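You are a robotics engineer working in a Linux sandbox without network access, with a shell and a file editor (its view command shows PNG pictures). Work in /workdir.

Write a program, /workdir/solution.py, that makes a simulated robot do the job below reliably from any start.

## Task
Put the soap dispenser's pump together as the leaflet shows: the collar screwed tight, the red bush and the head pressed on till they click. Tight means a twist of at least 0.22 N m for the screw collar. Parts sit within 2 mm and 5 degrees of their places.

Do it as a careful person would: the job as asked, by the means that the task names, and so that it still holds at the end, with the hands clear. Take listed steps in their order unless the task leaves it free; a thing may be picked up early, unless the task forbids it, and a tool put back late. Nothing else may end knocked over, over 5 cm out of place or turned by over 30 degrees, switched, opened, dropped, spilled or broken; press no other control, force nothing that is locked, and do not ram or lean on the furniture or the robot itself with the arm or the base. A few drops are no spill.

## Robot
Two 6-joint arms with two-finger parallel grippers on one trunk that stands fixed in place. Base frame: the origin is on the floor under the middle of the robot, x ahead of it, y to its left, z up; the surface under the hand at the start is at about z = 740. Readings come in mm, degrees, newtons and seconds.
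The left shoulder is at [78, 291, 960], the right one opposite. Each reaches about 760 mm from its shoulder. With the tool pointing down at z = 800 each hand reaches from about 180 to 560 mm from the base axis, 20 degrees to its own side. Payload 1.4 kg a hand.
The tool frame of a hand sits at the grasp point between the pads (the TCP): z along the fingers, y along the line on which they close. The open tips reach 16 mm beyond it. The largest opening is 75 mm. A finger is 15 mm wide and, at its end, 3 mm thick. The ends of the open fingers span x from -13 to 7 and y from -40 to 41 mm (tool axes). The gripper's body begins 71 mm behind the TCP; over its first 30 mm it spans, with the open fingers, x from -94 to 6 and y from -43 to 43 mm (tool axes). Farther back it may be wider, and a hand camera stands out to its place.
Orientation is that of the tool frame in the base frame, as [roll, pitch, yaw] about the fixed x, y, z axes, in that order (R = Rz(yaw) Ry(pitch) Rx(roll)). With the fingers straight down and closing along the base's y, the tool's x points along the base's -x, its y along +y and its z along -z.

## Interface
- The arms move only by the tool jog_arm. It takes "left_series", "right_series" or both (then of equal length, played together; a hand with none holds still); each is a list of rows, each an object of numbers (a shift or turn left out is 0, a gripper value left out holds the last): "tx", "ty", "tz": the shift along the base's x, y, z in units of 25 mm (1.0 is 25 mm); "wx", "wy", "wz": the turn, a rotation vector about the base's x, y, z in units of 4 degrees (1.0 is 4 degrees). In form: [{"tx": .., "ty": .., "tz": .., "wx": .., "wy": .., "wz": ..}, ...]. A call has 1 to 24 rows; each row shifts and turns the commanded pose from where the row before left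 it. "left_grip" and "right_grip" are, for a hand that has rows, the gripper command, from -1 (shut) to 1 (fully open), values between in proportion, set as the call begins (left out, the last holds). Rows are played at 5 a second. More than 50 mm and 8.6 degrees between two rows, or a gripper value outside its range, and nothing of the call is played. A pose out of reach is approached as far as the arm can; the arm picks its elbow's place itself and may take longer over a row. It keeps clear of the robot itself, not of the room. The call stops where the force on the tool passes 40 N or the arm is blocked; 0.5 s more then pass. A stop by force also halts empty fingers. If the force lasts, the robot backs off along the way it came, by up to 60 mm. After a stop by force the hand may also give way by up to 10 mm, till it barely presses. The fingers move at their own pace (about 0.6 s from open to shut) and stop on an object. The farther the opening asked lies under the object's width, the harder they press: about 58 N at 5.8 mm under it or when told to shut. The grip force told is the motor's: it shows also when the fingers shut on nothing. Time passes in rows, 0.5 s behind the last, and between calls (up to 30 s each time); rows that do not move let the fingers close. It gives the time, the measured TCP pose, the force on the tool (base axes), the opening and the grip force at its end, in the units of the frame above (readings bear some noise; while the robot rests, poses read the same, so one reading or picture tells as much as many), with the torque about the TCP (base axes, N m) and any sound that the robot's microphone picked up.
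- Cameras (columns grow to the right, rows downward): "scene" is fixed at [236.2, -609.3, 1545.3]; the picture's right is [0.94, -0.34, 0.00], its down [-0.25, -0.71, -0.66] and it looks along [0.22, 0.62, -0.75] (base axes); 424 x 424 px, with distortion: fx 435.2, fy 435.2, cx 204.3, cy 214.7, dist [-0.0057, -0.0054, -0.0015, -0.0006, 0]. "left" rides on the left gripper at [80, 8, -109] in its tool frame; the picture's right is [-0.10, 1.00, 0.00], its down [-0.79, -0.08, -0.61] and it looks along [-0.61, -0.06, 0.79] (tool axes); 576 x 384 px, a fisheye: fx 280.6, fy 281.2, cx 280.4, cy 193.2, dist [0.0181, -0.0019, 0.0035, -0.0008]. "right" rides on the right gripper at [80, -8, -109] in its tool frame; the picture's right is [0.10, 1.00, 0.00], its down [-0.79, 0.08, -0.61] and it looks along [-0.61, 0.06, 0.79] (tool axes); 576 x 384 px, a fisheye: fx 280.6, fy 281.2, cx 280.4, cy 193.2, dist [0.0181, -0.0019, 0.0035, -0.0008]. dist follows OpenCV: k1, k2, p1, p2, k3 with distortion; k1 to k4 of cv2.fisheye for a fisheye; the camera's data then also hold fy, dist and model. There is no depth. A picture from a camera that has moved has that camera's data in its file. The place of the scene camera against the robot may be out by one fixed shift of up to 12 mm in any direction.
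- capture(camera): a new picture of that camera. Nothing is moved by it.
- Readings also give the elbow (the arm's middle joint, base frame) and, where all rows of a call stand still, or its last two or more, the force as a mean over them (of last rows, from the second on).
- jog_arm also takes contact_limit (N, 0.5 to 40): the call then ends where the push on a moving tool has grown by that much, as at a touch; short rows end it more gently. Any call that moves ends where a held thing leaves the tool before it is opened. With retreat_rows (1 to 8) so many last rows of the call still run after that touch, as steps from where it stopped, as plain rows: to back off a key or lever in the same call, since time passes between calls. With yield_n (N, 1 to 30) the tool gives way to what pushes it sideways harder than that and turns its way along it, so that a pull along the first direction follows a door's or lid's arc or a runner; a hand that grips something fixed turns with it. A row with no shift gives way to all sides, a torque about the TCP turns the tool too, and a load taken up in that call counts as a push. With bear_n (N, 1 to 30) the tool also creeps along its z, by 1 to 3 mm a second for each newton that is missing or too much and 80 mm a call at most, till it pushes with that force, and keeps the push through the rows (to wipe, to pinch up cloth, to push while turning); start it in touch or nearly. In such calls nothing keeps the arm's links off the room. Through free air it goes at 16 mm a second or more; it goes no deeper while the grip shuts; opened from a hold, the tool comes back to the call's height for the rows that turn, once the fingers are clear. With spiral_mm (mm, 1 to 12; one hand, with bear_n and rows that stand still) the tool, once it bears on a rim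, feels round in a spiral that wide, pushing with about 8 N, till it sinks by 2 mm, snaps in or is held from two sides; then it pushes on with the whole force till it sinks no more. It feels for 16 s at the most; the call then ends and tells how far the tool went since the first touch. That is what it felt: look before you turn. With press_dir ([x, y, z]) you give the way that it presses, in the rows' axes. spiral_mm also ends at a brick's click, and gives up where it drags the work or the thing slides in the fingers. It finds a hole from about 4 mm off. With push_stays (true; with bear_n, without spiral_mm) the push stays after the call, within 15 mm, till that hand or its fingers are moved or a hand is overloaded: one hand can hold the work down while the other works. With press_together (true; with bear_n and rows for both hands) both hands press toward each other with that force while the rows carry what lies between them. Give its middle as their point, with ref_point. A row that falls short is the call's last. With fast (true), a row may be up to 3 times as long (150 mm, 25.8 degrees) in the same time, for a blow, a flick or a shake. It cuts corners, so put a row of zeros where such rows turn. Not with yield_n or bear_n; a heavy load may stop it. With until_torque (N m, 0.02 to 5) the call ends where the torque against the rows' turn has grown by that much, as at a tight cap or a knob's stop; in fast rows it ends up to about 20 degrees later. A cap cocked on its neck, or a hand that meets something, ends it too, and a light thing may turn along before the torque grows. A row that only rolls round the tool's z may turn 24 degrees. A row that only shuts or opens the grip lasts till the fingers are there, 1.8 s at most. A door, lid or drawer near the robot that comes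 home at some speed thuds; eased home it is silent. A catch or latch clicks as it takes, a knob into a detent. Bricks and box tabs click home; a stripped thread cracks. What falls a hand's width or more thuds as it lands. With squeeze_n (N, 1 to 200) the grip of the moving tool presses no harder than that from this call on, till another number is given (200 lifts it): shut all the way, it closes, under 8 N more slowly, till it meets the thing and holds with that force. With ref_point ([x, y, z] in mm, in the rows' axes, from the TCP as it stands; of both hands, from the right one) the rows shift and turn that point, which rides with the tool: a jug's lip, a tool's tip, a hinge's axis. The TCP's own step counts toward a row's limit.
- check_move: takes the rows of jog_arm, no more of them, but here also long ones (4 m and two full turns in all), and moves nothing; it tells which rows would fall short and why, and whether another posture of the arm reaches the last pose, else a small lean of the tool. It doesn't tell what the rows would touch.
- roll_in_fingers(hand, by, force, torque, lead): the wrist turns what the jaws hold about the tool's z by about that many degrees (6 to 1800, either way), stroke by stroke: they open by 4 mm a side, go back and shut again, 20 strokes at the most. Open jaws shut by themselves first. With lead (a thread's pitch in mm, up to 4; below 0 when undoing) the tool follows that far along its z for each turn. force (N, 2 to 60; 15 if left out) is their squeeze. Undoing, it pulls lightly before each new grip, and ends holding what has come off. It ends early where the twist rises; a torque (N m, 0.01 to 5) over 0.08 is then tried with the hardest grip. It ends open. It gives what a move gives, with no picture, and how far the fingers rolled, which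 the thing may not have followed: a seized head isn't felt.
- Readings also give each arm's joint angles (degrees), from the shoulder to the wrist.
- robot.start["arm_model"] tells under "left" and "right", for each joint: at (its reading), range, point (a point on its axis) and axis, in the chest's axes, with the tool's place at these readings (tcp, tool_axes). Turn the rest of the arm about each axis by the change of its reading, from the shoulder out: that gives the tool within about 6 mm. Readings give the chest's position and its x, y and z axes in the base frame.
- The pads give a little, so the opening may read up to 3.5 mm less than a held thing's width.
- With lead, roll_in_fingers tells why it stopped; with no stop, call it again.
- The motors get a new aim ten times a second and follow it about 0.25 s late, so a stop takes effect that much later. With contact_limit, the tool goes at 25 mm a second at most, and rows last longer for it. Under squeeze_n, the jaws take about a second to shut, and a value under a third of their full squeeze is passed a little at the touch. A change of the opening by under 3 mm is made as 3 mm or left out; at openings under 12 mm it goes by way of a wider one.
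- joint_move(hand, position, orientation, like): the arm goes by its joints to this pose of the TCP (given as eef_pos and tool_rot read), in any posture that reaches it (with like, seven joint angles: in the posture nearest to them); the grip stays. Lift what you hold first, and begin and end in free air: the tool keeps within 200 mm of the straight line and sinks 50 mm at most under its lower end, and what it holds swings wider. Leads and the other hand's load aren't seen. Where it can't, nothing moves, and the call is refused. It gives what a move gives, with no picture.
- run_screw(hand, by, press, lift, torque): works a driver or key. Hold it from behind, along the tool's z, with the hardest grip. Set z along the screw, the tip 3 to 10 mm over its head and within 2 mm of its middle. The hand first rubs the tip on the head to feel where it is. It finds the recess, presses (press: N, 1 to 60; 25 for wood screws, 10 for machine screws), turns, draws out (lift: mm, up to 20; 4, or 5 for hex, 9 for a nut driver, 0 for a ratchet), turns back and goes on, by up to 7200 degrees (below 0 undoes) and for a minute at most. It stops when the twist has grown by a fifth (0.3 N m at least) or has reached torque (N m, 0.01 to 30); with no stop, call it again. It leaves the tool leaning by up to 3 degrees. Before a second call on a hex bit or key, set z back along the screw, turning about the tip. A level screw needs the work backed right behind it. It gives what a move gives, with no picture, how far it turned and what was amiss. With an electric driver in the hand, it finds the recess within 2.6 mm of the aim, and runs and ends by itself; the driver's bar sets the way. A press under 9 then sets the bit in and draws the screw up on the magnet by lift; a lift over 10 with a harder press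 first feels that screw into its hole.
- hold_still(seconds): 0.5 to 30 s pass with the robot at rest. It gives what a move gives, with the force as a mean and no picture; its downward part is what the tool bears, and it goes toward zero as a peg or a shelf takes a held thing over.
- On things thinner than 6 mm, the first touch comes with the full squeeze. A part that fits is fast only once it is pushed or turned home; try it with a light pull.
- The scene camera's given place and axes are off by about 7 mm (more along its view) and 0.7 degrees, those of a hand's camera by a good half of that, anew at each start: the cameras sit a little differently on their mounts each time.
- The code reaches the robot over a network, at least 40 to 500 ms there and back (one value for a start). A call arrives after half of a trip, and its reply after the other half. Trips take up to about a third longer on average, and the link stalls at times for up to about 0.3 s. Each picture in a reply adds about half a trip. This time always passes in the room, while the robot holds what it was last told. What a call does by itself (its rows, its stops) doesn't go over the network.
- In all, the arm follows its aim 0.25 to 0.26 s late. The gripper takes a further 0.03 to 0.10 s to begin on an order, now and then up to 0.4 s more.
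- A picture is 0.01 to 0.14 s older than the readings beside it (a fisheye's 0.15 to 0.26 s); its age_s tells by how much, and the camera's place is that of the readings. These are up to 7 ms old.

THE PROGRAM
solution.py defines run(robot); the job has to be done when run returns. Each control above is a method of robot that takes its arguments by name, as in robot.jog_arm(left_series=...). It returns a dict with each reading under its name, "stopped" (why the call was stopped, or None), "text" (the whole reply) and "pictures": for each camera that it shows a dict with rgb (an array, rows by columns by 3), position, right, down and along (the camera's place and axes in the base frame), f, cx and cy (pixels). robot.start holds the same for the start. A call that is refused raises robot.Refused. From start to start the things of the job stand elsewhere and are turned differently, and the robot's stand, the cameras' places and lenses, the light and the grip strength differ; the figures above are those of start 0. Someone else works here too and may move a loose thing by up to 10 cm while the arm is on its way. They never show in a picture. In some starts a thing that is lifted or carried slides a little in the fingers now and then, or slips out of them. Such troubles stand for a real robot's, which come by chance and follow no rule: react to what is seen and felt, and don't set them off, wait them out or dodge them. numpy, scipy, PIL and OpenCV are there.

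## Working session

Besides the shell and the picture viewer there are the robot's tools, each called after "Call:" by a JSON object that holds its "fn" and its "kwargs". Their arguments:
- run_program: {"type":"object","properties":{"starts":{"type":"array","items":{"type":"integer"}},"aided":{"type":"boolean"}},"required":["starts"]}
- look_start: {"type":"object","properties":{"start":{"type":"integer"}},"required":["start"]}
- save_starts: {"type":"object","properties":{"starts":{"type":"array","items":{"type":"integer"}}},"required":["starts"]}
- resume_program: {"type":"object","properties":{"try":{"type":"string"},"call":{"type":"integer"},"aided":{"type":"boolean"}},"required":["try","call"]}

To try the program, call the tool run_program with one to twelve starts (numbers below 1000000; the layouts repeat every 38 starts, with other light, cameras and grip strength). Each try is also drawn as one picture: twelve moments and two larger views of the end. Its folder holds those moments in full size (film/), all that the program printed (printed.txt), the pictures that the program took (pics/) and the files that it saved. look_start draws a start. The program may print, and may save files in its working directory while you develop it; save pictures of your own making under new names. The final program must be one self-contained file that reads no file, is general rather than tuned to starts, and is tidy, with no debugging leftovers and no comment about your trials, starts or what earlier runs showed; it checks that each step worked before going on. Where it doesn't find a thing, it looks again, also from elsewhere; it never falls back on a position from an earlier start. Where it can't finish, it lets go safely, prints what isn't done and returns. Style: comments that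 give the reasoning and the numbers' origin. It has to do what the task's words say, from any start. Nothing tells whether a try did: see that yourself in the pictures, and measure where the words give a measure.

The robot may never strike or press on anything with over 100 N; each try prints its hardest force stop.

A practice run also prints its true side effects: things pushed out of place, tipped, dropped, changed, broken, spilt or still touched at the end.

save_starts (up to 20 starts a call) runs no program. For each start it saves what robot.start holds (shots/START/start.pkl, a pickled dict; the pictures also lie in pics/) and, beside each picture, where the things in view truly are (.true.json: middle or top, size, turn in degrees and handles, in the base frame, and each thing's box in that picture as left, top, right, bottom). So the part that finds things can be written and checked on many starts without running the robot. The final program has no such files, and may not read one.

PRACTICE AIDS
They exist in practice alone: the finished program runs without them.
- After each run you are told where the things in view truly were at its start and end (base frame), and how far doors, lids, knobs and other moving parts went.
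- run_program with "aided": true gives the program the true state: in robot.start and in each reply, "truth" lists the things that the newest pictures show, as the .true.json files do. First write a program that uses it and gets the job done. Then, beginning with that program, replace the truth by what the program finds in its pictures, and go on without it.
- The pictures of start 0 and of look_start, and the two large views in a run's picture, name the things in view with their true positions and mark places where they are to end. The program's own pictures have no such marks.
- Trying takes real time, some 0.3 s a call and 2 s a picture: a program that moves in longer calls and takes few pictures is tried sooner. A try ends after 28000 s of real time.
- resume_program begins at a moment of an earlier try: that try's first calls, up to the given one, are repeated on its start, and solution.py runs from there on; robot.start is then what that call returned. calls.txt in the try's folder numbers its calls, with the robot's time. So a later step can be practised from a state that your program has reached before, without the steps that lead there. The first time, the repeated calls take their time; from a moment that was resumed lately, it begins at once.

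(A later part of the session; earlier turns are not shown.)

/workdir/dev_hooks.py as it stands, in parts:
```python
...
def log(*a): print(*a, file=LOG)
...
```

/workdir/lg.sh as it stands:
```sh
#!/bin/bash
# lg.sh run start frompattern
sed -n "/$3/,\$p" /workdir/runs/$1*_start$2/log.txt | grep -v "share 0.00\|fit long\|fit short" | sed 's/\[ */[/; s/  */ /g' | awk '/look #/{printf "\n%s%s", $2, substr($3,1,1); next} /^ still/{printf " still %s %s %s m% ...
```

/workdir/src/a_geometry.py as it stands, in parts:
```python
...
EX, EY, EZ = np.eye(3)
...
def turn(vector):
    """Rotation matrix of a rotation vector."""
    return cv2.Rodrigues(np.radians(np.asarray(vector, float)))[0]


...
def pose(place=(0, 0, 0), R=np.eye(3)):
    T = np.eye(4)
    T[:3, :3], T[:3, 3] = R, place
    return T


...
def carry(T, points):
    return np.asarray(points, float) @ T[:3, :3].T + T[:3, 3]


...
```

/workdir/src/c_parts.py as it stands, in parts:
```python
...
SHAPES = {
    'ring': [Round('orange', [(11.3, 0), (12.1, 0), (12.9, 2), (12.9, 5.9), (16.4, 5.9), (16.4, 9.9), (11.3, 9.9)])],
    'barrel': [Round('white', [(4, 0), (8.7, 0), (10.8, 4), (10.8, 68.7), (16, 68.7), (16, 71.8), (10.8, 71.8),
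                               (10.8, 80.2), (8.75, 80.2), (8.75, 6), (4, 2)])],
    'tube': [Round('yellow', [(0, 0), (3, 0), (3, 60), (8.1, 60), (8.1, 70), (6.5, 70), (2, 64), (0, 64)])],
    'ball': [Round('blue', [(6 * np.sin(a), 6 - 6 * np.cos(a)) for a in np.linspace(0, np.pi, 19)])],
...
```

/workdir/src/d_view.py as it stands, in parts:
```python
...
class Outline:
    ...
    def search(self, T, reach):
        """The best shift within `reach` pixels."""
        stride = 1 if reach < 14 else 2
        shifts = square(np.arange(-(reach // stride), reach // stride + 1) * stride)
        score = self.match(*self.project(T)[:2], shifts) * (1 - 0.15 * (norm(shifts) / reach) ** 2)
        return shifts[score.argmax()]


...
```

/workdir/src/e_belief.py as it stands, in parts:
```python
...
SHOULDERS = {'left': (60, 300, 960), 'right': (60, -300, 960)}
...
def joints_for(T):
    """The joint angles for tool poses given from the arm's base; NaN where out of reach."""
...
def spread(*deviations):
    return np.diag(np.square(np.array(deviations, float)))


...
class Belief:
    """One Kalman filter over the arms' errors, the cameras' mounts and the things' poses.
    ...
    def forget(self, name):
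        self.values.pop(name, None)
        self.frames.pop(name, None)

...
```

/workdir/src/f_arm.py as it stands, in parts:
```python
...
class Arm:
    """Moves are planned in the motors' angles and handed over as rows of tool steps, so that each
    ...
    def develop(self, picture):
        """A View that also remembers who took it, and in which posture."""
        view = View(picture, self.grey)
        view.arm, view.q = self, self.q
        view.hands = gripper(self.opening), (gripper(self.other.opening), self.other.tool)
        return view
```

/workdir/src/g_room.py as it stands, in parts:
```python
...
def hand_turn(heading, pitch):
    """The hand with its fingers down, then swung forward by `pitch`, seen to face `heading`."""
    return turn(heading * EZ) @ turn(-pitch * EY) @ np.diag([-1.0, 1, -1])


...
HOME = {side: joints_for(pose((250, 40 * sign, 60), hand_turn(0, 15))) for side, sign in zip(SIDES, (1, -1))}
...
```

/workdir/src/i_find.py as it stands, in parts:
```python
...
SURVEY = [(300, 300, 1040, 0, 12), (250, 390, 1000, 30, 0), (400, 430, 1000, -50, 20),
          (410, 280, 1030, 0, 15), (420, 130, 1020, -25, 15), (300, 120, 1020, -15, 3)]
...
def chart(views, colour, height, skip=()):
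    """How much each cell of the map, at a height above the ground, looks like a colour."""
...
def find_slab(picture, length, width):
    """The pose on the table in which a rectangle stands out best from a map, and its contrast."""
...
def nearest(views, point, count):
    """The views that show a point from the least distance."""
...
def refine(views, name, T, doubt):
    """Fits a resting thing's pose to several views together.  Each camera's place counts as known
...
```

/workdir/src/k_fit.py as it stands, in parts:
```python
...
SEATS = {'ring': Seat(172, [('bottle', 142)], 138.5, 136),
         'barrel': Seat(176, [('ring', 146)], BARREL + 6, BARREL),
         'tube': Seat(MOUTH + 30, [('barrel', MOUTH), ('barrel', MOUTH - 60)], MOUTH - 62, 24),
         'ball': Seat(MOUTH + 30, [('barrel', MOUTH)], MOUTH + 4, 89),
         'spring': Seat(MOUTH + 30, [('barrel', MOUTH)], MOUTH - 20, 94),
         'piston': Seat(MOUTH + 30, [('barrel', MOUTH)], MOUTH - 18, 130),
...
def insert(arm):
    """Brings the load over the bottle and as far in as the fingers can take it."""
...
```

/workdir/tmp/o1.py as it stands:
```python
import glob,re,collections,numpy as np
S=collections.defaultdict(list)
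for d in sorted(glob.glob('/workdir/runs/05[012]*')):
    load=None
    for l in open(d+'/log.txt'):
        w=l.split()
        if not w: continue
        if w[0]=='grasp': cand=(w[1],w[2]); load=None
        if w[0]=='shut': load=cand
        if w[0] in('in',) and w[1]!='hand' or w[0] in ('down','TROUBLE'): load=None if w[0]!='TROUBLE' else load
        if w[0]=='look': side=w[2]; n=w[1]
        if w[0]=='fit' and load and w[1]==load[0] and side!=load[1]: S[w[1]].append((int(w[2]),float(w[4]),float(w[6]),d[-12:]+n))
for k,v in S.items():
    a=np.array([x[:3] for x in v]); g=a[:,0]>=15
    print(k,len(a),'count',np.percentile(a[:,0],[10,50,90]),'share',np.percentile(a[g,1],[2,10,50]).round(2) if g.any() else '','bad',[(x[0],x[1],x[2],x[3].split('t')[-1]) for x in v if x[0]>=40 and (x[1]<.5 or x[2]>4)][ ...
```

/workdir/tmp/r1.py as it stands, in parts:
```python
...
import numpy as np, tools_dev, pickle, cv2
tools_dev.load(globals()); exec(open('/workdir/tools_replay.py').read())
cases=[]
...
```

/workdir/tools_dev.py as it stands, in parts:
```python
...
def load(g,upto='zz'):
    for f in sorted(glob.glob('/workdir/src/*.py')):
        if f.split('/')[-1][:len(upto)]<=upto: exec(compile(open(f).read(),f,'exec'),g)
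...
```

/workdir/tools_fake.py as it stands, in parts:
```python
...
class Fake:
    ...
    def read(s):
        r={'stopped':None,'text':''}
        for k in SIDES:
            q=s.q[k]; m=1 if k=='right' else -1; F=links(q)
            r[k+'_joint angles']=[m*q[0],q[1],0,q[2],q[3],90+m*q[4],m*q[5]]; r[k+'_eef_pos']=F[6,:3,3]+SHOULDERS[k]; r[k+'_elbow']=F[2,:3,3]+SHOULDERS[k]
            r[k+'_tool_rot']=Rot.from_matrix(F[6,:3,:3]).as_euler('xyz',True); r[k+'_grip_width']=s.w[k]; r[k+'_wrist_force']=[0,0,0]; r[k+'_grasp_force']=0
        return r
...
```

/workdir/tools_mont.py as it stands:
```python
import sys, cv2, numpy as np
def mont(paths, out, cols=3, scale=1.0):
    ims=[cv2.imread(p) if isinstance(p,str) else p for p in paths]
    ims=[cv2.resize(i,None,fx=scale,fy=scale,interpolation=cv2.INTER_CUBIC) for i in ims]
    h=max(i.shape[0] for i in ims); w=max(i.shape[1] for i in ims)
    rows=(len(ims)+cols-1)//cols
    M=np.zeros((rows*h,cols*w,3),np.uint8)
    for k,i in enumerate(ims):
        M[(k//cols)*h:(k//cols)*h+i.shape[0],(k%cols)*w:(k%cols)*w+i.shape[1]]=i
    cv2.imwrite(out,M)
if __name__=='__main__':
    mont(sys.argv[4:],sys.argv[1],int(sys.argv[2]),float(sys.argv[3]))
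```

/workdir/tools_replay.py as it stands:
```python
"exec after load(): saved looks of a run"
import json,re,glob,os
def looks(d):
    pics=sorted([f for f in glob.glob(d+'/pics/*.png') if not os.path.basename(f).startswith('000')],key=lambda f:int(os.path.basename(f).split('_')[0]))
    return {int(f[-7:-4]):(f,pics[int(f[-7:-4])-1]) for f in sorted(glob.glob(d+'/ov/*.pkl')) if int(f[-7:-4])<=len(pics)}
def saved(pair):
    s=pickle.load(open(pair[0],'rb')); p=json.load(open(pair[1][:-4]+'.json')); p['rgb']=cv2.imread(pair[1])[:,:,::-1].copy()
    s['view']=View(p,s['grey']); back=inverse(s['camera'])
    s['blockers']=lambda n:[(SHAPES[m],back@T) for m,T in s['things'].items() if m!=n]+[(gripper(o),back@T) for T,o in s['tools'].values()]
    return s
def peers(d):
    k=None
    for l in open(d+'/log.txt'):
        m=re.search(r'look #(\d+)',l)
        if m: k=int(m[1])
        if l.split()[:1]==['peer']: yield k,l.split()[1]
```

```bash
cd /workdir; sed -i 's/if x\[0\]>=40 and (x\[1\]<.5 or x\[2\]>4)/if x[0]>=60 and (x[1]<=.45 or x[2]>=4 or x[1]<=.6 and x[2]>=3)/' tmp/o1.py; python3 tmp/o1.py | cut -c1-420; ./lg.sh 052 131 "CHECKPOINT spring" 170 | head -90
```

```text
ring 89 count [ 75.6 112.  127.4] share [0.3  0.75 0.91] bad [(156, 0.0, 3.6, '28#36'), (125, 0.34, 3.8, '113#31'), (115, 0.38, 3.5, '113#33'), (114, 0.38, 3.4, '113#35'), (215, 0.29, 3.1, '113#71'), (214, 0.3, 3.2, '113#72'), (213, 0.31, 4.1, '113#73')]
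barrel 79 count [144.8 155.  168.4] share [0.8  0.87 0.94] bad [(154, 0.85, 4.8, '23#65')]
tube 132 count [ 28. 114. 119.] share [0.62 0.76 0.96] bad [(118, 0.95, 4.4, '131#81')]
ball 70 count [ 0. 11. 13.] share [0.75 0.76 0.78] bad []
spring 73 count [43.2 48.  52. ] share [0.61 0.83 1.28] bad []
piston 75 count [120. 125. 130.] share [0.93 0.94 0.96] bad [(128, 0.95, 4.1, '13#128')]
bush 137 count [36. 45. 50.] share [0.49 0.61 0.75] bad [(107, 0.58, 6.5, '12#185'), (62, 0.68, 8.3, '12#187')]
collar 70 count [ 74.9  81.5 152. ] share [0.75 0.81 0.88] bad []
head 73 count [108.2 136.  149. ] share [0.7  0.73 0.82] bad [(118, 0.75, 4.5, '17#219'), (124, 0.74, 4.7, '17#221'), (137, 0.75, 4.2, '20#194')]

CHECKPOINT spring call 275 real 402 cpu 73
SHORT right [-5.33 61.25 64.11 0.62 -7.38 -1.92] [-5.16 59.61 62.09 -1.7 -7.66 -1.4 ] [ 8.85 -7.87 101.41 71.12 2.4 8.22]
TROUBLE ('spring',) the right arm fell short of its aim
SHORT right [-5.33 61.24 64.07 0.52 -7.33 -1.99] [-5.38 60.02 62.8 -1.57 -7.48 -1.61] [ 8.85 -7.87 101.46 71.18 2.45 8.17]
TROUBLE ('spring',) the right arm fell short of its aim
SHORT right [-5.33 61.24 64.07 0.52 -7.33 -1.99] [-5.28 60.2 63.57 -1.5 -7.41 -2.01] [ 8.87 -7.87 101.41 71.17 2.45 8.18]
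TROUBLE ('spring',) the right arm fell short of its aim
#107r
#108r
 try spring [708. -322. 740.] 0.10 0.0 -> 1.0 0.41 0.11
 try spring [735.99 -320.7 747.98] 0.12 87.0 -> 84.0 0.44 0.14
 try spring [724.33 -332.33 740. ] 0.09 0.0 -> 2.0 0.40 0.12
 try spring [731.33 -338.64 747.98] 0.10 87.0 -> 106.0 0.40 0.11
 try spring [759. -326.02 747.98] 0.09 87.0 -> 87.0 0.31 0.09
 locate spring 2 0.44
#109l bottle 200 1.01 s0.9;
#110l
#111l bottle 171 0.97 s0.4;
#112l bottle 38 1.15 s0.4;
#113l bottle 244 0.87 s0.3;
#114l bottle 249 0.91 s0.3;
#115r bottle 199 1.00 s0.5;
#116r bottle 15 1.10 s0.6;
#117r bottle 164 0.99 s1.4;
#118r bottle 94 1.02 s0.6;
#119r bottle 248 0.93 s1.3;
#120r bottle 232 0.94 s0.8;
 try spring [407. -236.33 740. ] 0.24 0.0 -> 0.0 0.82 0.23
 try spring [389.02 -234. 759.98] 0.34 87.0 -> 86.0 0.85 0.25
 try spring [716.67 -277.02 747.98] 0.34 87.0 -> 84.0 1.16 0.33
 search spring 1.16 [716.91 -277.3 747.95] 84.0
#121r
#122r
 try spring [681.32 -325.36 747.98] 0.16 87.0 -> 81.0 1.14 0.18
 locate spring 2 1.14
#123r
#124r bottle 164 0.01 s1.3;
 try spring [683.6 -295.2 747.98] 0.14 87.0 -> 86.0 0.68 0.14
 try spring [772. -332.33 740. ] 0.14 0.0 -> 1.0 0.72 0.19
 try spring [769.65 -310.3 747.98] 0.17 87.0 -> 85.0 0.74 0.22
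 try spring [730.33 -269. 740. ] 0.12 0.0 -> 1.0 0.45 0.13
 try spring [732.67 -248.69 747.98] 0.15 87.0 -> 72.0 0.78 0.18
 try spring [763. -263.67 740. ] 0.17 0.0 -> 0.0 0.44 0.13
 try spring [735. -250.36 747.98] 0.17 87.0 -> 87.0 0.65 0.20
 locate spring 2 0.74
#125r
#126r
 try spring [377.04 -523.71 747.98] 0.17 87.0 -> 87.0 0.00 0.00
 try spring [734.99 -304.3 747.98] 0.14 87.0 -> 85.0 0.51 0.14
 locate spring 2 0.51
#127l bottle 194 0.99 s0.5;
#128l
#129l bottle 164 0.89 s0.5;
#130l
#131l bottle 207 0.85 s0.5;
#132l bottle 247 0.92 s0.5;
#133r bottle 201 1.00 s0.2;
#134r
#135r bottle 169 1.01 s0.8;
#136r bottle 22 1.16 s0.1;
#137r bottle 192 0.86 s0.6;
#138r bottle 238 0.87 s0.5;
 try spring [407. -234.67 740. ] 0.26 0.0 -> 0.0 0.89 0.24
 try spring [424.98 -234.67 759.98] 0.29 87.0 -> 93.0 0.94 0.27
 try spring [726.68 -298.97 747.98] 0.36 87.0 -> 88.0 1.41 0.38
 try spring [736.32 -334.36 747.98] 0.35 87.0 -> 91.0 1.39 0.36
 search spring 1.41 [728.02 -299.7 748. ] 88.0
#139r
#140r bottle 38 0.04 s11.8; bottle* 25 0.06 s4.6;
 try spring [750. -281.69 747.98] 0.18 87.0 -> 89.0 0.60 0.19
 locate spring 2 0.60
TROUBLE ('spring',) the spring is not to be found
#141r
#142r bottle 160 0.01 s1.0; bottle* 156 0.01 s1.2; bottle* 163 0.01 s0.7;
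 try spring [747.99 -324.41 747.98] 0.11 87.0 -> 84.0 0.35 0.12
 try spring [737.32 -344.36 747.98] 0.13 87.0 -> 102.0 0.61 0.10
 try spring [729.65 -287.03 747.98] 0.12 87.0 -> 74.0 0.48 0.14
 try spring [729.01 -308.97 747.98] 0.13 87.0 -> 79.0 0.60 0.11
 try spring [754. -272.67 740. ] 0.11 0.0 -> 1.0 0.51 0.15
 try spring [753.99 -301.7 747.98] 0.13 87.0 -> 88.0 0.47 0.13
 locate spring 2 0.51
#143l bottle 195 1.00 s0.7;
#144l
#145l bottle 162 0.95 s0.6;
#146l bottle 40 1.15 s0.2;
#147l bottle 253 0.89 s0.5;
#148l bottle 239 0.96 s0.6;
#149r bottle 196 1.02 s0.3;
#150r bottle 13 1.18 s0.3;
```

```bash
cd /workdir; grep -n "search spring\|leaflet\|spring  belief" runs/052_start131/log.txt | head -20 | cut -c1-200; ls runs/052_start131 | head -30; ./lg.sh 052 131 "look #150" 170 | head -70
```

```text
75:leaflet 0.33568934 0.6497479579163489
127:   search spring 1.05 [ 686.47 -317.48  747.97] 86.0
132:      spring  belief [ 683.4  -299.8   749.32] tilt 85.7 sd [0.52 2.54 2.  ] truth [398.0, -238.0, 770.0] 0 [752.0, 788.0]
139:      leaflet belief [651.82 -52.15 873.03] tilt 0.1 sd [ 5.  25.   0.1] truth [746.0, -145.0, 873.0] 0 [740.0, 1005.0]
639:   search spring 1.16 [ 716.91 -277.3   747.95] 84.0
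742:   search spring 1.41 [ 728.02 -299.7   748.  ] 88.0
834:   search spring 1.27 [ 730.84 -316.72  747.97] 87.0
1011:   search spring 1.34 [ 744.25 -315.75  747.98] 87.0
1086:   search spring 1.38 [ 748.96 -328.49  747.97] 89.0
1162:   search spring 0.99 [ 406.49 -234.23  751.47] 0.0
1175:      spring  belief [ 403.69 -235.21  770.1 ] tilt 0.0 sd [1.24 0.83 0.48] truth [398.0, -238.0, 770.0] 0 [752.0, 788.0]
1234:      spring  belief [352.01  -3.2  853.07] tilt 0.2 sd [0.98 1.   0.54] truth [348.0, -6.0, 852.0] 0 [834.0, 870.0]
calls.txt
ck_ball.pkl
ck_barrel.pkl
ck_bottle.pkl
ck_bush.pkl
ck_collar.pkl
ck_head.pkl
ck_piston.pkl
ck_ring.pkl
ck_screw.pkl
ck_spring.pkl
ck_tube.pkl
film
film.png
forces.txt
log.txt
ov
pics
printed.txt
solution.py

#150r bottle 13 1.18 s0.3;
#151r bottle 164 0.98 s0.8;
#152r bottle 82 1.03 s0.3;
#153r bottle 213 0.87 s0.7;
#154r bottle 235 0.87 s0.5;
 try spring [732.65 -315.36 747.98] 0.36 87.0 -> 87.0 1.27 0.35
 try spring [732.32 -314.7 747.98] 0.36 87.0 -> 87.0 1.27 0.35
 search spring 1.27 [730.84 -316.72 747.97] 87.0
#155r
#156r
 try spring [752.33 -285.36 747.98] 0.16 87.0 -> 90.0 0.59 0.18
 locate spring 2 0.59
SHORT right [-3.1 69.67 44.29 12.25 11.35 11.26] [-3.12 68.16 43.45 11.03 11.47 11.51] [ 9.41 -7.9 102.02 71.05 2.38 8.95]
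TROUBLE ('spring',) the right arm fell short of its aim
#157r
#158r bottle* 192 0.01 s5.9; bottle* 180 0.01 s5.5;
 try spring [765.93 -285.23 747.98] 0.11 87.0 -> 87.0 0.44 0.14
 try spring [755.32 -344.36 747.98] 0.12 87.0 -> 74.0 0.59 0.16
 try spring [746.32 -287.7 747.98] 0.11 87.0 -> 87.0 0.48 0.15
 try spring [775. -313.33 740. ] 0.09 0.0 -> 2.0 0.53 0.15
 try spring [770.33 -311.69 747.98] 0.13 87.0 -> 95.0 0.56 0.17
 try spring [766.67 -272.67 740. ] 0.13 0.0 -> 1.0 0.50 0.14
 try spring [759.68 -266.97 747.98] 0.13 87.0 -> 88.0 0.48 0.13
 locate spring 2 0.59
#159r
#160r bottle 162 0.02 s4.7; bottle* 164 0.02 s4.7; bottle* 165 0.03 s4.1;
 try spring [764.14 -343.04 747.98] 0.12 87.0 -> 84.0 0.55 0.16
 try spring [385. -555. 740.] 0.13 0.0 -> 0.0 0.00 0.00
 try spring [357.01 -523.64 747.98] 0.15 87.0 -> 87.0 0.00 0.00
 try spring [339.31 -530.67 747.98] 0.14 87.0 -> 91.0 0.67 0.16
 try spring [749.99 -304.97 747.98] 0.12 87.0 -> 83.0 0.50 0.15
 locate spring 2 0.67
#161r
#162r
 try spring [770.35 -283.64 747.98] 0.14 87.0 -> 87.0 0.00 0.00
 try spring [662.35 -348.3 747.98] 0.13 87.0 -> 84.0 0.48 0.10
 try spring [713.65 -374.03 747.98] 0.17 87.0 -> 91.0 0.72 0.19
 try spring [650.35 -292.64 747.98] 0.14 87.0 -> 92.0 0.59 0.17
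 locate spring 2 0.72
#163r
#164r
 try spring [702.25 -329.6 747.98] 0.16 87.0 -> 89.0 0.67 0.18
 try spring [777.67 -270.69 747.98] 0.20 87.0 -> 92.0 0.71 0.23
 locate spring 2 0.71
#165r
#166r bottle 226 0.01 s7.9; bottle* 229 0.01 s6.1; bottle* 189 0.01 s9.4;
 try spring [753.33 -337.33 740. ] 0.11 0.0 -> 1.0 0.50 0.12
 try spring [750.99 -345.36 747.98] 0.16 87.0 -> 90.0 0.54 0.13
 locate spring 2 0.54
TROUBLE ('spring',) the spring is not to be found
#167l bottle 192 0.99 s0.6; spring 16 0.12 s0.1;
#168r bottle 204 0.01 s2.0; bottle* 188 0.02 s8.8;
 seated spring [False, False] [ -0.62 -0.49 137.8 ] tilt 0.1
#169l barrel 192 1.00 s1.3; bottle 125 0.88 s1.3;
 peer spring -0.04 13.224653 5.3863277 47.028816
SEATED spring False
 bottle belief [352.68 -2.73 812.16] tilt 0.1 sd [0.85 0.9 0.23] truth [349.0, -6.0, 811.0] 0 [740.0, 882.0]
#170l bottle 194 1.01 s0.8;
#171l bottle 19 1.14 s0.3;
#172l bottle 162 0.95 s0.8;
#173l bottle 128 1.01 s0.7;
#174l bottle 258 0.96 s0.6;
#175l bottle 238 0.94 s0.7;
#176r bottle 194 1.00 s0.3;
#177r bottle 77 1.03 s0.4;
#178r bottle 159 0.97 s0.7;
#179r bottle 151 1.03 s0.8;
#180r bottle 256 0.96 s0.8;
#181r bottle 232 0.89 s0.5;
```

```bash
cd /workdir; cat > tmp/l1.py <<'EOF'
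import glob,re,numpy as np
for d in sorted(glob.glob('/workdir/runs/04[9]*')+glob.glob('/workdir/runs/05*')):
    s=open(d+'/log.txt').read()
    m=re.search(r'^leaflet (\S+) (\S+)',s,re.M); b=re.search(r'leaflet belief \[(.*?)\].*truth \[(.*?)\]',s); sp=re.search(r'search spring (\S+) \[(.*?)\]',s); t=re.search(r'spring  belief.*truth \[(.*?)\]',s)
    if m and b:
        B=np.array(b[1].split(),float); T=np.array(b[2].split(','),float)
        print(d[-12:].split('t')[-1],'c%.2f s%.2f'%(float(m[1]),float(m[2])),T[:2],(B-T+[96,0,0])[:2].round(), 'spring',sp[1], (np.array(sp[2].split(),float)-np.array(t[1].split(','),float))[:2].round() if t else '',end=' | \n')
EOF
python3 tmp/l1.py; cat runs/052_start131/printed.txt; ls runs/052_start131/pics | head -20
```

```text
10 c0.33 s0.96 [722.  90.] [ 7. -2.] spring 1.43 [ 2. -1.] | 
11 c0.31 s0.93 [ 764. -146.] [ 4. 24.] spring 1.60 [-3.  4.] | 
13 c0.27 s0.93 [758.  68.] [-9.  8.] spring 1.37 [-16.  -8.] | 
19 c0.31 s0.90 [736. -98.] [ 3. -3.] spring 1.38 [-0. -3.] | 
3 c0.31 s0.83 [ 785. -102.] [ 8. -4.] spring 0.99 [-2.  1.] | 
5 c0.26 s0.67 [728.  88.] [-1. 30.] spring 1.42 [-3.  0.] | 
7 c0.27 s0.85 [729.  50.] [ 4. 17.] spring 1.47 [-0.  6.] | 
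8 c0.24 s0.82 [721.   5.] [-5. -3.] spring 1.24 [-7.  2.] | 
12 c0.27 s0.91 [ 796. -173.] [-5. 13.] spring 1.55 [-11.  -2.] | 
13 c0.28 s0.96 [758.  68.] [-8.  8.] spring 1.52 [-15.  -7.] | 
15 c0.29 s0.90 [779. 174.] [  8. -18.] spring 1.55 [ 3. -2.] | 
17 c0.34 s0.63 [ 746. -145.] [ 1. 91.] spring 0.96 [2. 2.] | 
18 c0.31 s0.94 [755. 120.] [ 9. -8.] spring 1.62 [7. 1.] | 
20 c0.29 s0.72 [779.  30.] [ 2. 36.] spring 1.60 [-10.  -3.] | 
23 c0.20 s0.83 [747. -81.] [ -8. -17.] spring 1.76 [-13.  -4.] | 
9 c0.25 s0.91 [788. -51.] [13. 25.] spring 1.27 [ 8. -1.] | 
12 c0.27 s0.90 [ 796. -173.] [-6. 11.] spring 1.55 [-10.  -3.] | 
24 c0.31 s0.94 [748. -58.] [  8. -26.] spring 1.57 [1. 0.] | 
26 c0.31 s0.96 [732. 131.] [ 3. 12.] spring 1.57 [-4. -1.] | 
28 c0.32 s0.88 [ 752. -170.] [-3. -9.] spring 1.20 [-8. -2.] | 
29 c0.31 s0.94 [701. 139.] [ 5. -2.] spring 1.33 [0. 2.] | 
30 c0.34 s0.81 [725.  72.] [15. 32.] spring 1.65 [ 7. -0.] | 
31 c0.29 s0.96 [770. 172.] [-1. 16.] spring 1.30 [-5. -1.] | 
108 c0.25 s0.86 [742. -70.] [ 5. -4.] spring 1.44 [2. 1.] | 
109 c0.25 s0.84 [739.  48.] [  4. -15.] spring 1.50 [-4. -3.] | 
110 c0.32 s0.73 [780.  82.] [-4. 27.] spring 1.25 [-7. -1.] | 
111 c0.32 s0.92 [781. 135.] [-1. -8.] spring 1.69 [-8.  1.] | 
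112 c0.28 s0.93 [ 805. -101.] [ 9. 12.] spring 1.51 [ 3. -3.] | 
113 c0.22 s0.82 [744.  96.] [  4. -23.] spring 1.58 [-3. -0.] | 
130 c0.30 s0.89 [759. -40.] [-1. 12.] spring 1.38 [-3. -0.] | 
131 c0.34 s0.65 [ 746. -145.] [ 2. 93.] spring 1.05 [288. -79.] | 
The pump is put together.
000_left.json
000_left.png
000_right.json
000_right.png
000_scene.json
000_scene.png
003_left.json
003_left.png
006_left.json
006_left.png
008_left.json
008_left.png
011_left.json
011_left.png
013_left.json
013_left.png
015_left.json
015_left.png
019_right.json
019_right.png
```

```bash
cd /workdir; python3 -c "
import tools_mont,glob
f=sorted(glob.glob('runs/052_start131/pics/0[0-4]*.png'))
print(f[:16])
tools_mont.mont([f[i] for i in (2,3,6,7,9,12)],'tmp/m.png',3,0.9)"; cat tmp/f4.py | head -40; cat tmp/cache.py | head -40
```

```text
['runs/052_start131/pics/000_left.png', 'runs/052_start131/pics/000_right.png', 'runs/052_start131/pics/000_scene.png', 'runs/052_start131/pics/003_left.png', 'runs/052_start131/pics/006_left.png', 'runs/052_start131/pics/008_left.png', 'runs/052_start131/pics/011_left.png', 'runs/052_start131/pics/013_left.png', 'runs/052_start131/pics/015_left.png', 'runs/052_start131/pics/019_right.png', 'runs/052_start131/pics/021_right.png', 'runs/052_start131/pics/024_right.png', 'runs/052_start131/pics/026_right.png', 'runs/052_start131/pics/028_right.png', 'runs/052_start131/pics/031_right.png', 'runs/052_start131/pics/035_left.png']
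exec(open('/workdir/tmp/cache.py').read())
log=lambda *a:0
names=sys.argv[2:] or ['bottle','barrel','collar','head','ring','bush','ball','tube','piston','spring']
for d in TAPES[int(sys.argv[1])::2]:
    robot,b,arms,views,rest,T=world(d); t0=time.time(); print(d[-8:],end=' ')
    off=np.mean([b.at(n)[:2,3]-T[n]['centre'][:2] for n in BOARDS],0)
    for n in names:
        P,share=recognise(views,n); t=T[n]; c=carry(P,middle_of(n)+13*EX*(n=='head'))-t['centre']-np.r_[off,0]; tilt=angle(P[:3,2],EZ)
        bad=norm(c)>10 or (abs(tilt-t['tilt'])>15 and n!='ball')
        print('%s %.2f'%(n[:3],share)+(' !!%s t%d/%d'%(c.round().astype(int),tilt,t['tilt']) if bad else ''),end=' | ')
        if share>.5: b.put(n,P,spread(2,2,2,3,3,3))
    pickle.dump((b.values,b.cov,b.frames),open('/workdir/tmp/all_%s.pkl'%d.split('/')[-1],'wb'))
    print('%.0fs'%(time.time()-t0),flush=True)
"caches the calibrated belief of each tape"
import sys; sys.path.insert(0,'/workdir')
import tools_dev; from tools_dev import *; tools_dev.load(globals()); exec(open('/workdir/tools_fake.py').read()); exec(open('/workdir/tools_rec.py').read())
import os
from tools_mont import mont
TAPES=[d for d in sorted(glob.glob('/workdir/runs/0[34][90]_start*')) if '030_' not in d]
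def world(d):
    global log
    robot,b,arms=tape_world(d); views=[]; it=frames_of(robot,arms); rest=[]; f='/workdir/tmp/cal_%s.pkl'%d.split('/')[-1]; T={}
    for a,v,tag,t in it:
        if tag in('start','survey'):
            views.append(v); T=t
            if not os.path.exists(f): learn_mount(a,v)
        else: v.tag=tag; v.truth=t; rest.append(v)
    if not os.path.exists(f):
        l=log; log=lambda *a:0
        find_boards(arms,views); b.put('leaflet',find_leaflet(views),spread(5,25,.1,.1,.1,2)); log=l; pickle.dump((b.values,b.cov,b.frames),open(f,'wb'))
    b.values,b.cov,b.frames=pickle.load(open(f,'rb'))
    return robot,b,arms,views,rest,T
def draw(view,name,T,size=150):
    o=Outline(view,SHAPES[name],inverse(camera_of(view))@T,bodies_in(view,SHAPES),3)
    if o.count<3: return np.zeros((size,size,3),np.uint8)
    return show(view,[(o.project(inverse(camera_of(view))@T)[0],(0,255,0))],size,crop=14)
```

View /workdir/tmp/m.png

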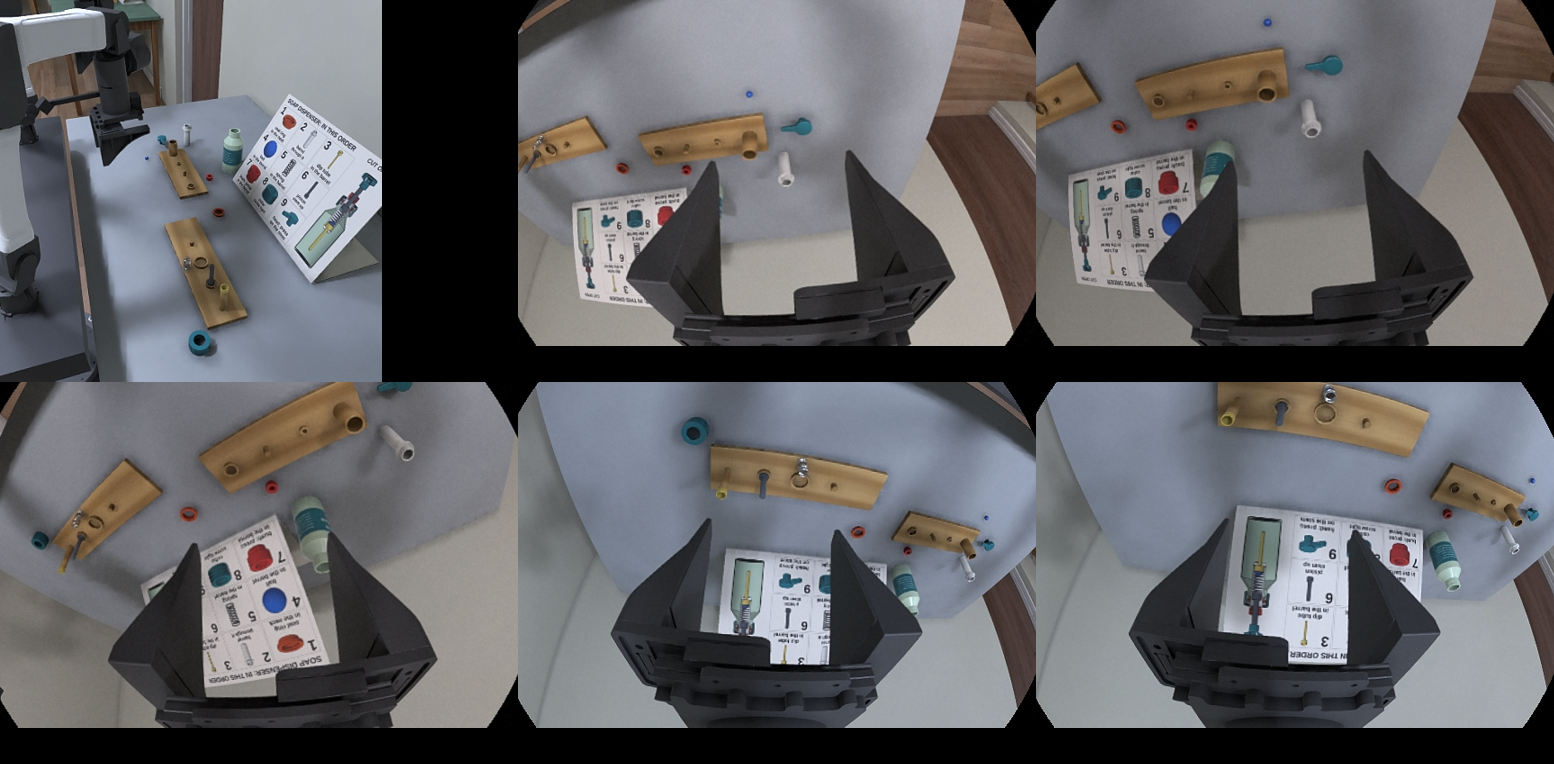

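```bash
cd /workdir; cat > tmp/sv.py <<'EOF'
"survey views of a finished run, with the belief as it was after get_bearings"
import sys; sys.path.insert(0,'/workdir')
import numpy as np, tools_dev, pickle, cv2, itertools, json, glob, os, time, types
np.set_printoptions(suppress=True,precision=1,linewidth=200)
tools_dev.load(globals()); exec(open('/workdir/tools_replay.py').read())
log=lambda *a:0
def survey_of(d):
    ck=pickle.load(open(d+'/ck_bottle.pkl','rb')); b=Belief(SHAPES); b.__dict__.update(ck['b']); arms=[]
    for s in ck['arms']:
        a=Arm.__new__(Arm); a.__dict__.update(s); a.belief=b; arms.append(a)
    arms[0].other,arms[1].other=arms[1],arms[0]
    pics=sorted([f for f in glob.glob(d+'/pics/*.png') if not os.path.basename(f).startswith('000')],key=lambda f:int(os.path.basename(f).split('_')[0]))[:12]
    views=[]; keep=dict(b.motors)
    for k,f in enumerate(pics):
        a=arms[k//6]; m=(1,-1)[k//6]; x,y,z,h,p=SURVEY[k%6]
        b.motors[a.side]=joints_for(pose(np.subtract((x,m*y,z),SHOULDERS[a.side]),hand_turn(m*h,p))); b.motors[a.other.side]=HOME[a.other.side]
        pic=json.load(open(f[:-4]+'.json')); pic['rgb']=cv2.imread(f)[:,:,::-1].copy(); views.append(a.develop(pic))
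    b.motors.update(keep)
    return b,arms,views,ck['truth']
EOF
cat > tmp/l2.py <<'EOF'
exec(open('/workdir/tmp/sv.py').read())
for d in sorted(glob.glob('/workdir/runs/049*')+glob.glob('/workdir/runs/05*'))[int(sys.argv[1])::2]:
    b,arms,views,truth=survey_of(d); t0=time.time()
    for n in ('leaflet','bottle',*SEATS): b.forget(n)
    T, contrast = find_slab(chart(views, 'steel', 0), 420, 60)
    T = T @ pose(R=turn((90 if T[0, 1] > 0 else -90) * EZ)) @ pose(-30 * EX)
    near=nearest(views, T[:3, 3], 6); out=[]
    for s in range(-120,121,40):
        P,share,close=refine(near,'leaflet',T@pose(s*EY),spread(5,15,.1,.1,.1,2))
        out.append((share,close,(carry(P,[96,0,0])-truth['leaflet']['centre'])[1]))
    k=max(range(7),key=lambda k:out[k][0]+2*out[k][1])
    print(d[-12:].split('t')[-1].ljust(4),'best %.0f'%out[k][2],' '.join('%.2f/%.2f:%.0f'%o for o in out),'%.0fs'%(time.time()-t0),flush=True)
EOF
export OMP_NUM_THREADS=1; (python3 tmp/l2.py 0 > tmp/a.txt 2>&1 & python3 tmp/l2.py 1 > tmp/b.txt 2>&1; wait); cat tmp/a.txt tmp/b.txt
```

```text
10   best -3 0.60/0.37:-90 0.92/0.58:-10 0.96/0.72:-3 0.96/0.71:-3 0.55/0.36:41 0.58/0.39:89 0.55/0.36:95 4s
13   best -12 0.70/0.38:-67 0.87/0.54:-14 0.88/0.59:-12 0.85/0.60:-8 0.76/0.34:71 0.79/0.38:81 0.81/0.28:137 5s
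3    best -1 0.63/0.16:-88 0.72/0.32:-42 0.92/0.57:-1 0.93/0.57:2 0.84/0.44:20 0.75/0.38:96 0.74/0.39:98 5s
7    best 8 0.62/0.38:-75 0.87/0.58:8 0.87/0.58:8 0.83/0.59:15 0.48/0.29:74 0.53/0.32:119 0.51/0.28:162 3s
12   best -6 0.66/0.37:-41 0.87/0.60:-6 0.87/0.60:-5 0.73/0.46:20 0.65/0.38:64 0.53/0.34:103 0.50/0.25:126 3s
15   best -4 0.61/0.34:-89 0.88/0.57:-5 0.90/0.60:-4 0.90/0.60:-4 0.55/0.36:42 0.57/0.37:88 0.52/0.31:126 4s
18   best 4 0.68/0.40:-102 0.72/0.45:-22 0.94/0.68:4 0.94/0.68:4 0.66/0.42:27 0.59/0.37:93 0.57/0.37:96 3s
23   best -2 0.50/0.25:-93 0.53/0.23:-71 0.82/0.50:-3 0.81/0.50:-2 0.82/0.50:-2 0.56/0.28:61 0.59/0.30:91 4s
12   best -5 0.66/0.34:-91 0.88/0.60:-11 0.91/0.60:-5 0.74/0.40:-3 0.68/0.40:79 0.63/0.32:92 0.62/0.35:135 3s
26   best -4 0.75/0.45:-105 0.69/0.44:-36 0.96/0.67:-4 0.96/0.68:-4 0.93/0.66:0 0.63/0.42:88 0.63/0.42:90 3s
28   best 2 0.51/0.27:-85 0.58/0.33:-19 0.80/0.51:1 0.81/0.51:2 0.58/0.32:22 0.57/0.28:115 0.54/0.28:120 3s
30   best 1 0.68/0.35:-44 0.93/0.63:-0 0.92/0.65:1 0.77/0.38:20 0.74/0.36:92 0.74/0.36:92 0.66/0.26:146 3s
108  best 3 0.54/0.29:-91 0.56/0.34:-32 0.80/0.55:-2 0.83/0.58:3 0.64/0.42:10 0.54/0.34:73 0.47/0.28:115 3s
110  best 2 0.62/0.37:-80 0.96/0.58:-6 0.97/0.58:-6 0.88/0.63:2 0.52/0.32:49 0.53/0.34:92 0.51/0.29:121 3s
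112  best -6 0.58/0.37:-80 0.73/0.49:-16 0.92/0.66:-6 0.90/0.65:-4 0.59/0.36:35 0.63/0.40:88 0.57/0.36:105 3s
130  best -1 0.53/0.31:-90 0.53/0.28:-38 0.82/0.56:-2 0.81/0.59:-1 0.69/0.48:13 0.59/0.36:94 0.58/0.33:102 3s
11   best 5 0.68/0.36:-53 0.90/0.63:2 0.95/0.65:5 0.88/0.56:4 0.63/0.30:80 0.70/0.41:97 0.66/0.34:133 3s
19   best -3 0.57/0.30:-99 0.70/0.39:-22 0.92/0.61:-3 0.91/0.61:-3 0.66/0.35:19 0.61/0.36:92 0.57/0.29:128 3s
5    best 2 0.73/0.41:-40 0.94/0.62:-1 0.93/0.65:2 0.88/0.60:8 0.74/0.36:99 0.71/0.33:103 0.70/0.30:157 4s
8    best 2 0.57/0.28:-68 0.70/0.38:-12 0.82/0.52:2 0.82/0.52:2 0.61/0.27:38 0.64/0.29:95 0.58/0.20:123 3s
13   best -2 0.60/0.22:-68 0.82/0.45:-16 0.92/0.56:-11 0.88/0.58:-2 0.70/0.36:47 0.72/0.36:80 0.64/0.18:129 3s
17   best 1 0.95/0.62:1 0.94/0.63:1 0.61/0.37:74 0.60/0.39:90 0.53/0.32:150 0.50/0.28:197 0.52/0.28:226 3s
20   best -3 0.56/0.30:-58 0.90/0.58:-4 0.91/0.61:-3 0.77/0.47:13 0.53/0.28:36 0.59/0.36:84 0.49/0.28:127 3s
9    best -1 0.60/0.38:-50 0.83/0.55:-7 0.91/0.63:-1 0.88/0.60:-1 0.62/0.41:61 0.60/0.37:96 0.58/0.34:151 3s
24   best 0 0.58/0.31:-105 0.55/0.19:-62 0.93/0.64:-1 0.93/0.65:0 0.93/0.65:0 0.58/0.38:59 0.60/0.38:87 3s
Traceback (most recent call last):
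  File "/workdir/tmp/l2.py", line 10, in <module>
    out.append((share,close,(carry(P,[96,0,0])-truth['leaflet']['centre'])[1]))
                                               ~~~~~^^^^^^^^^^^
KeyError: 'leaflet'
```

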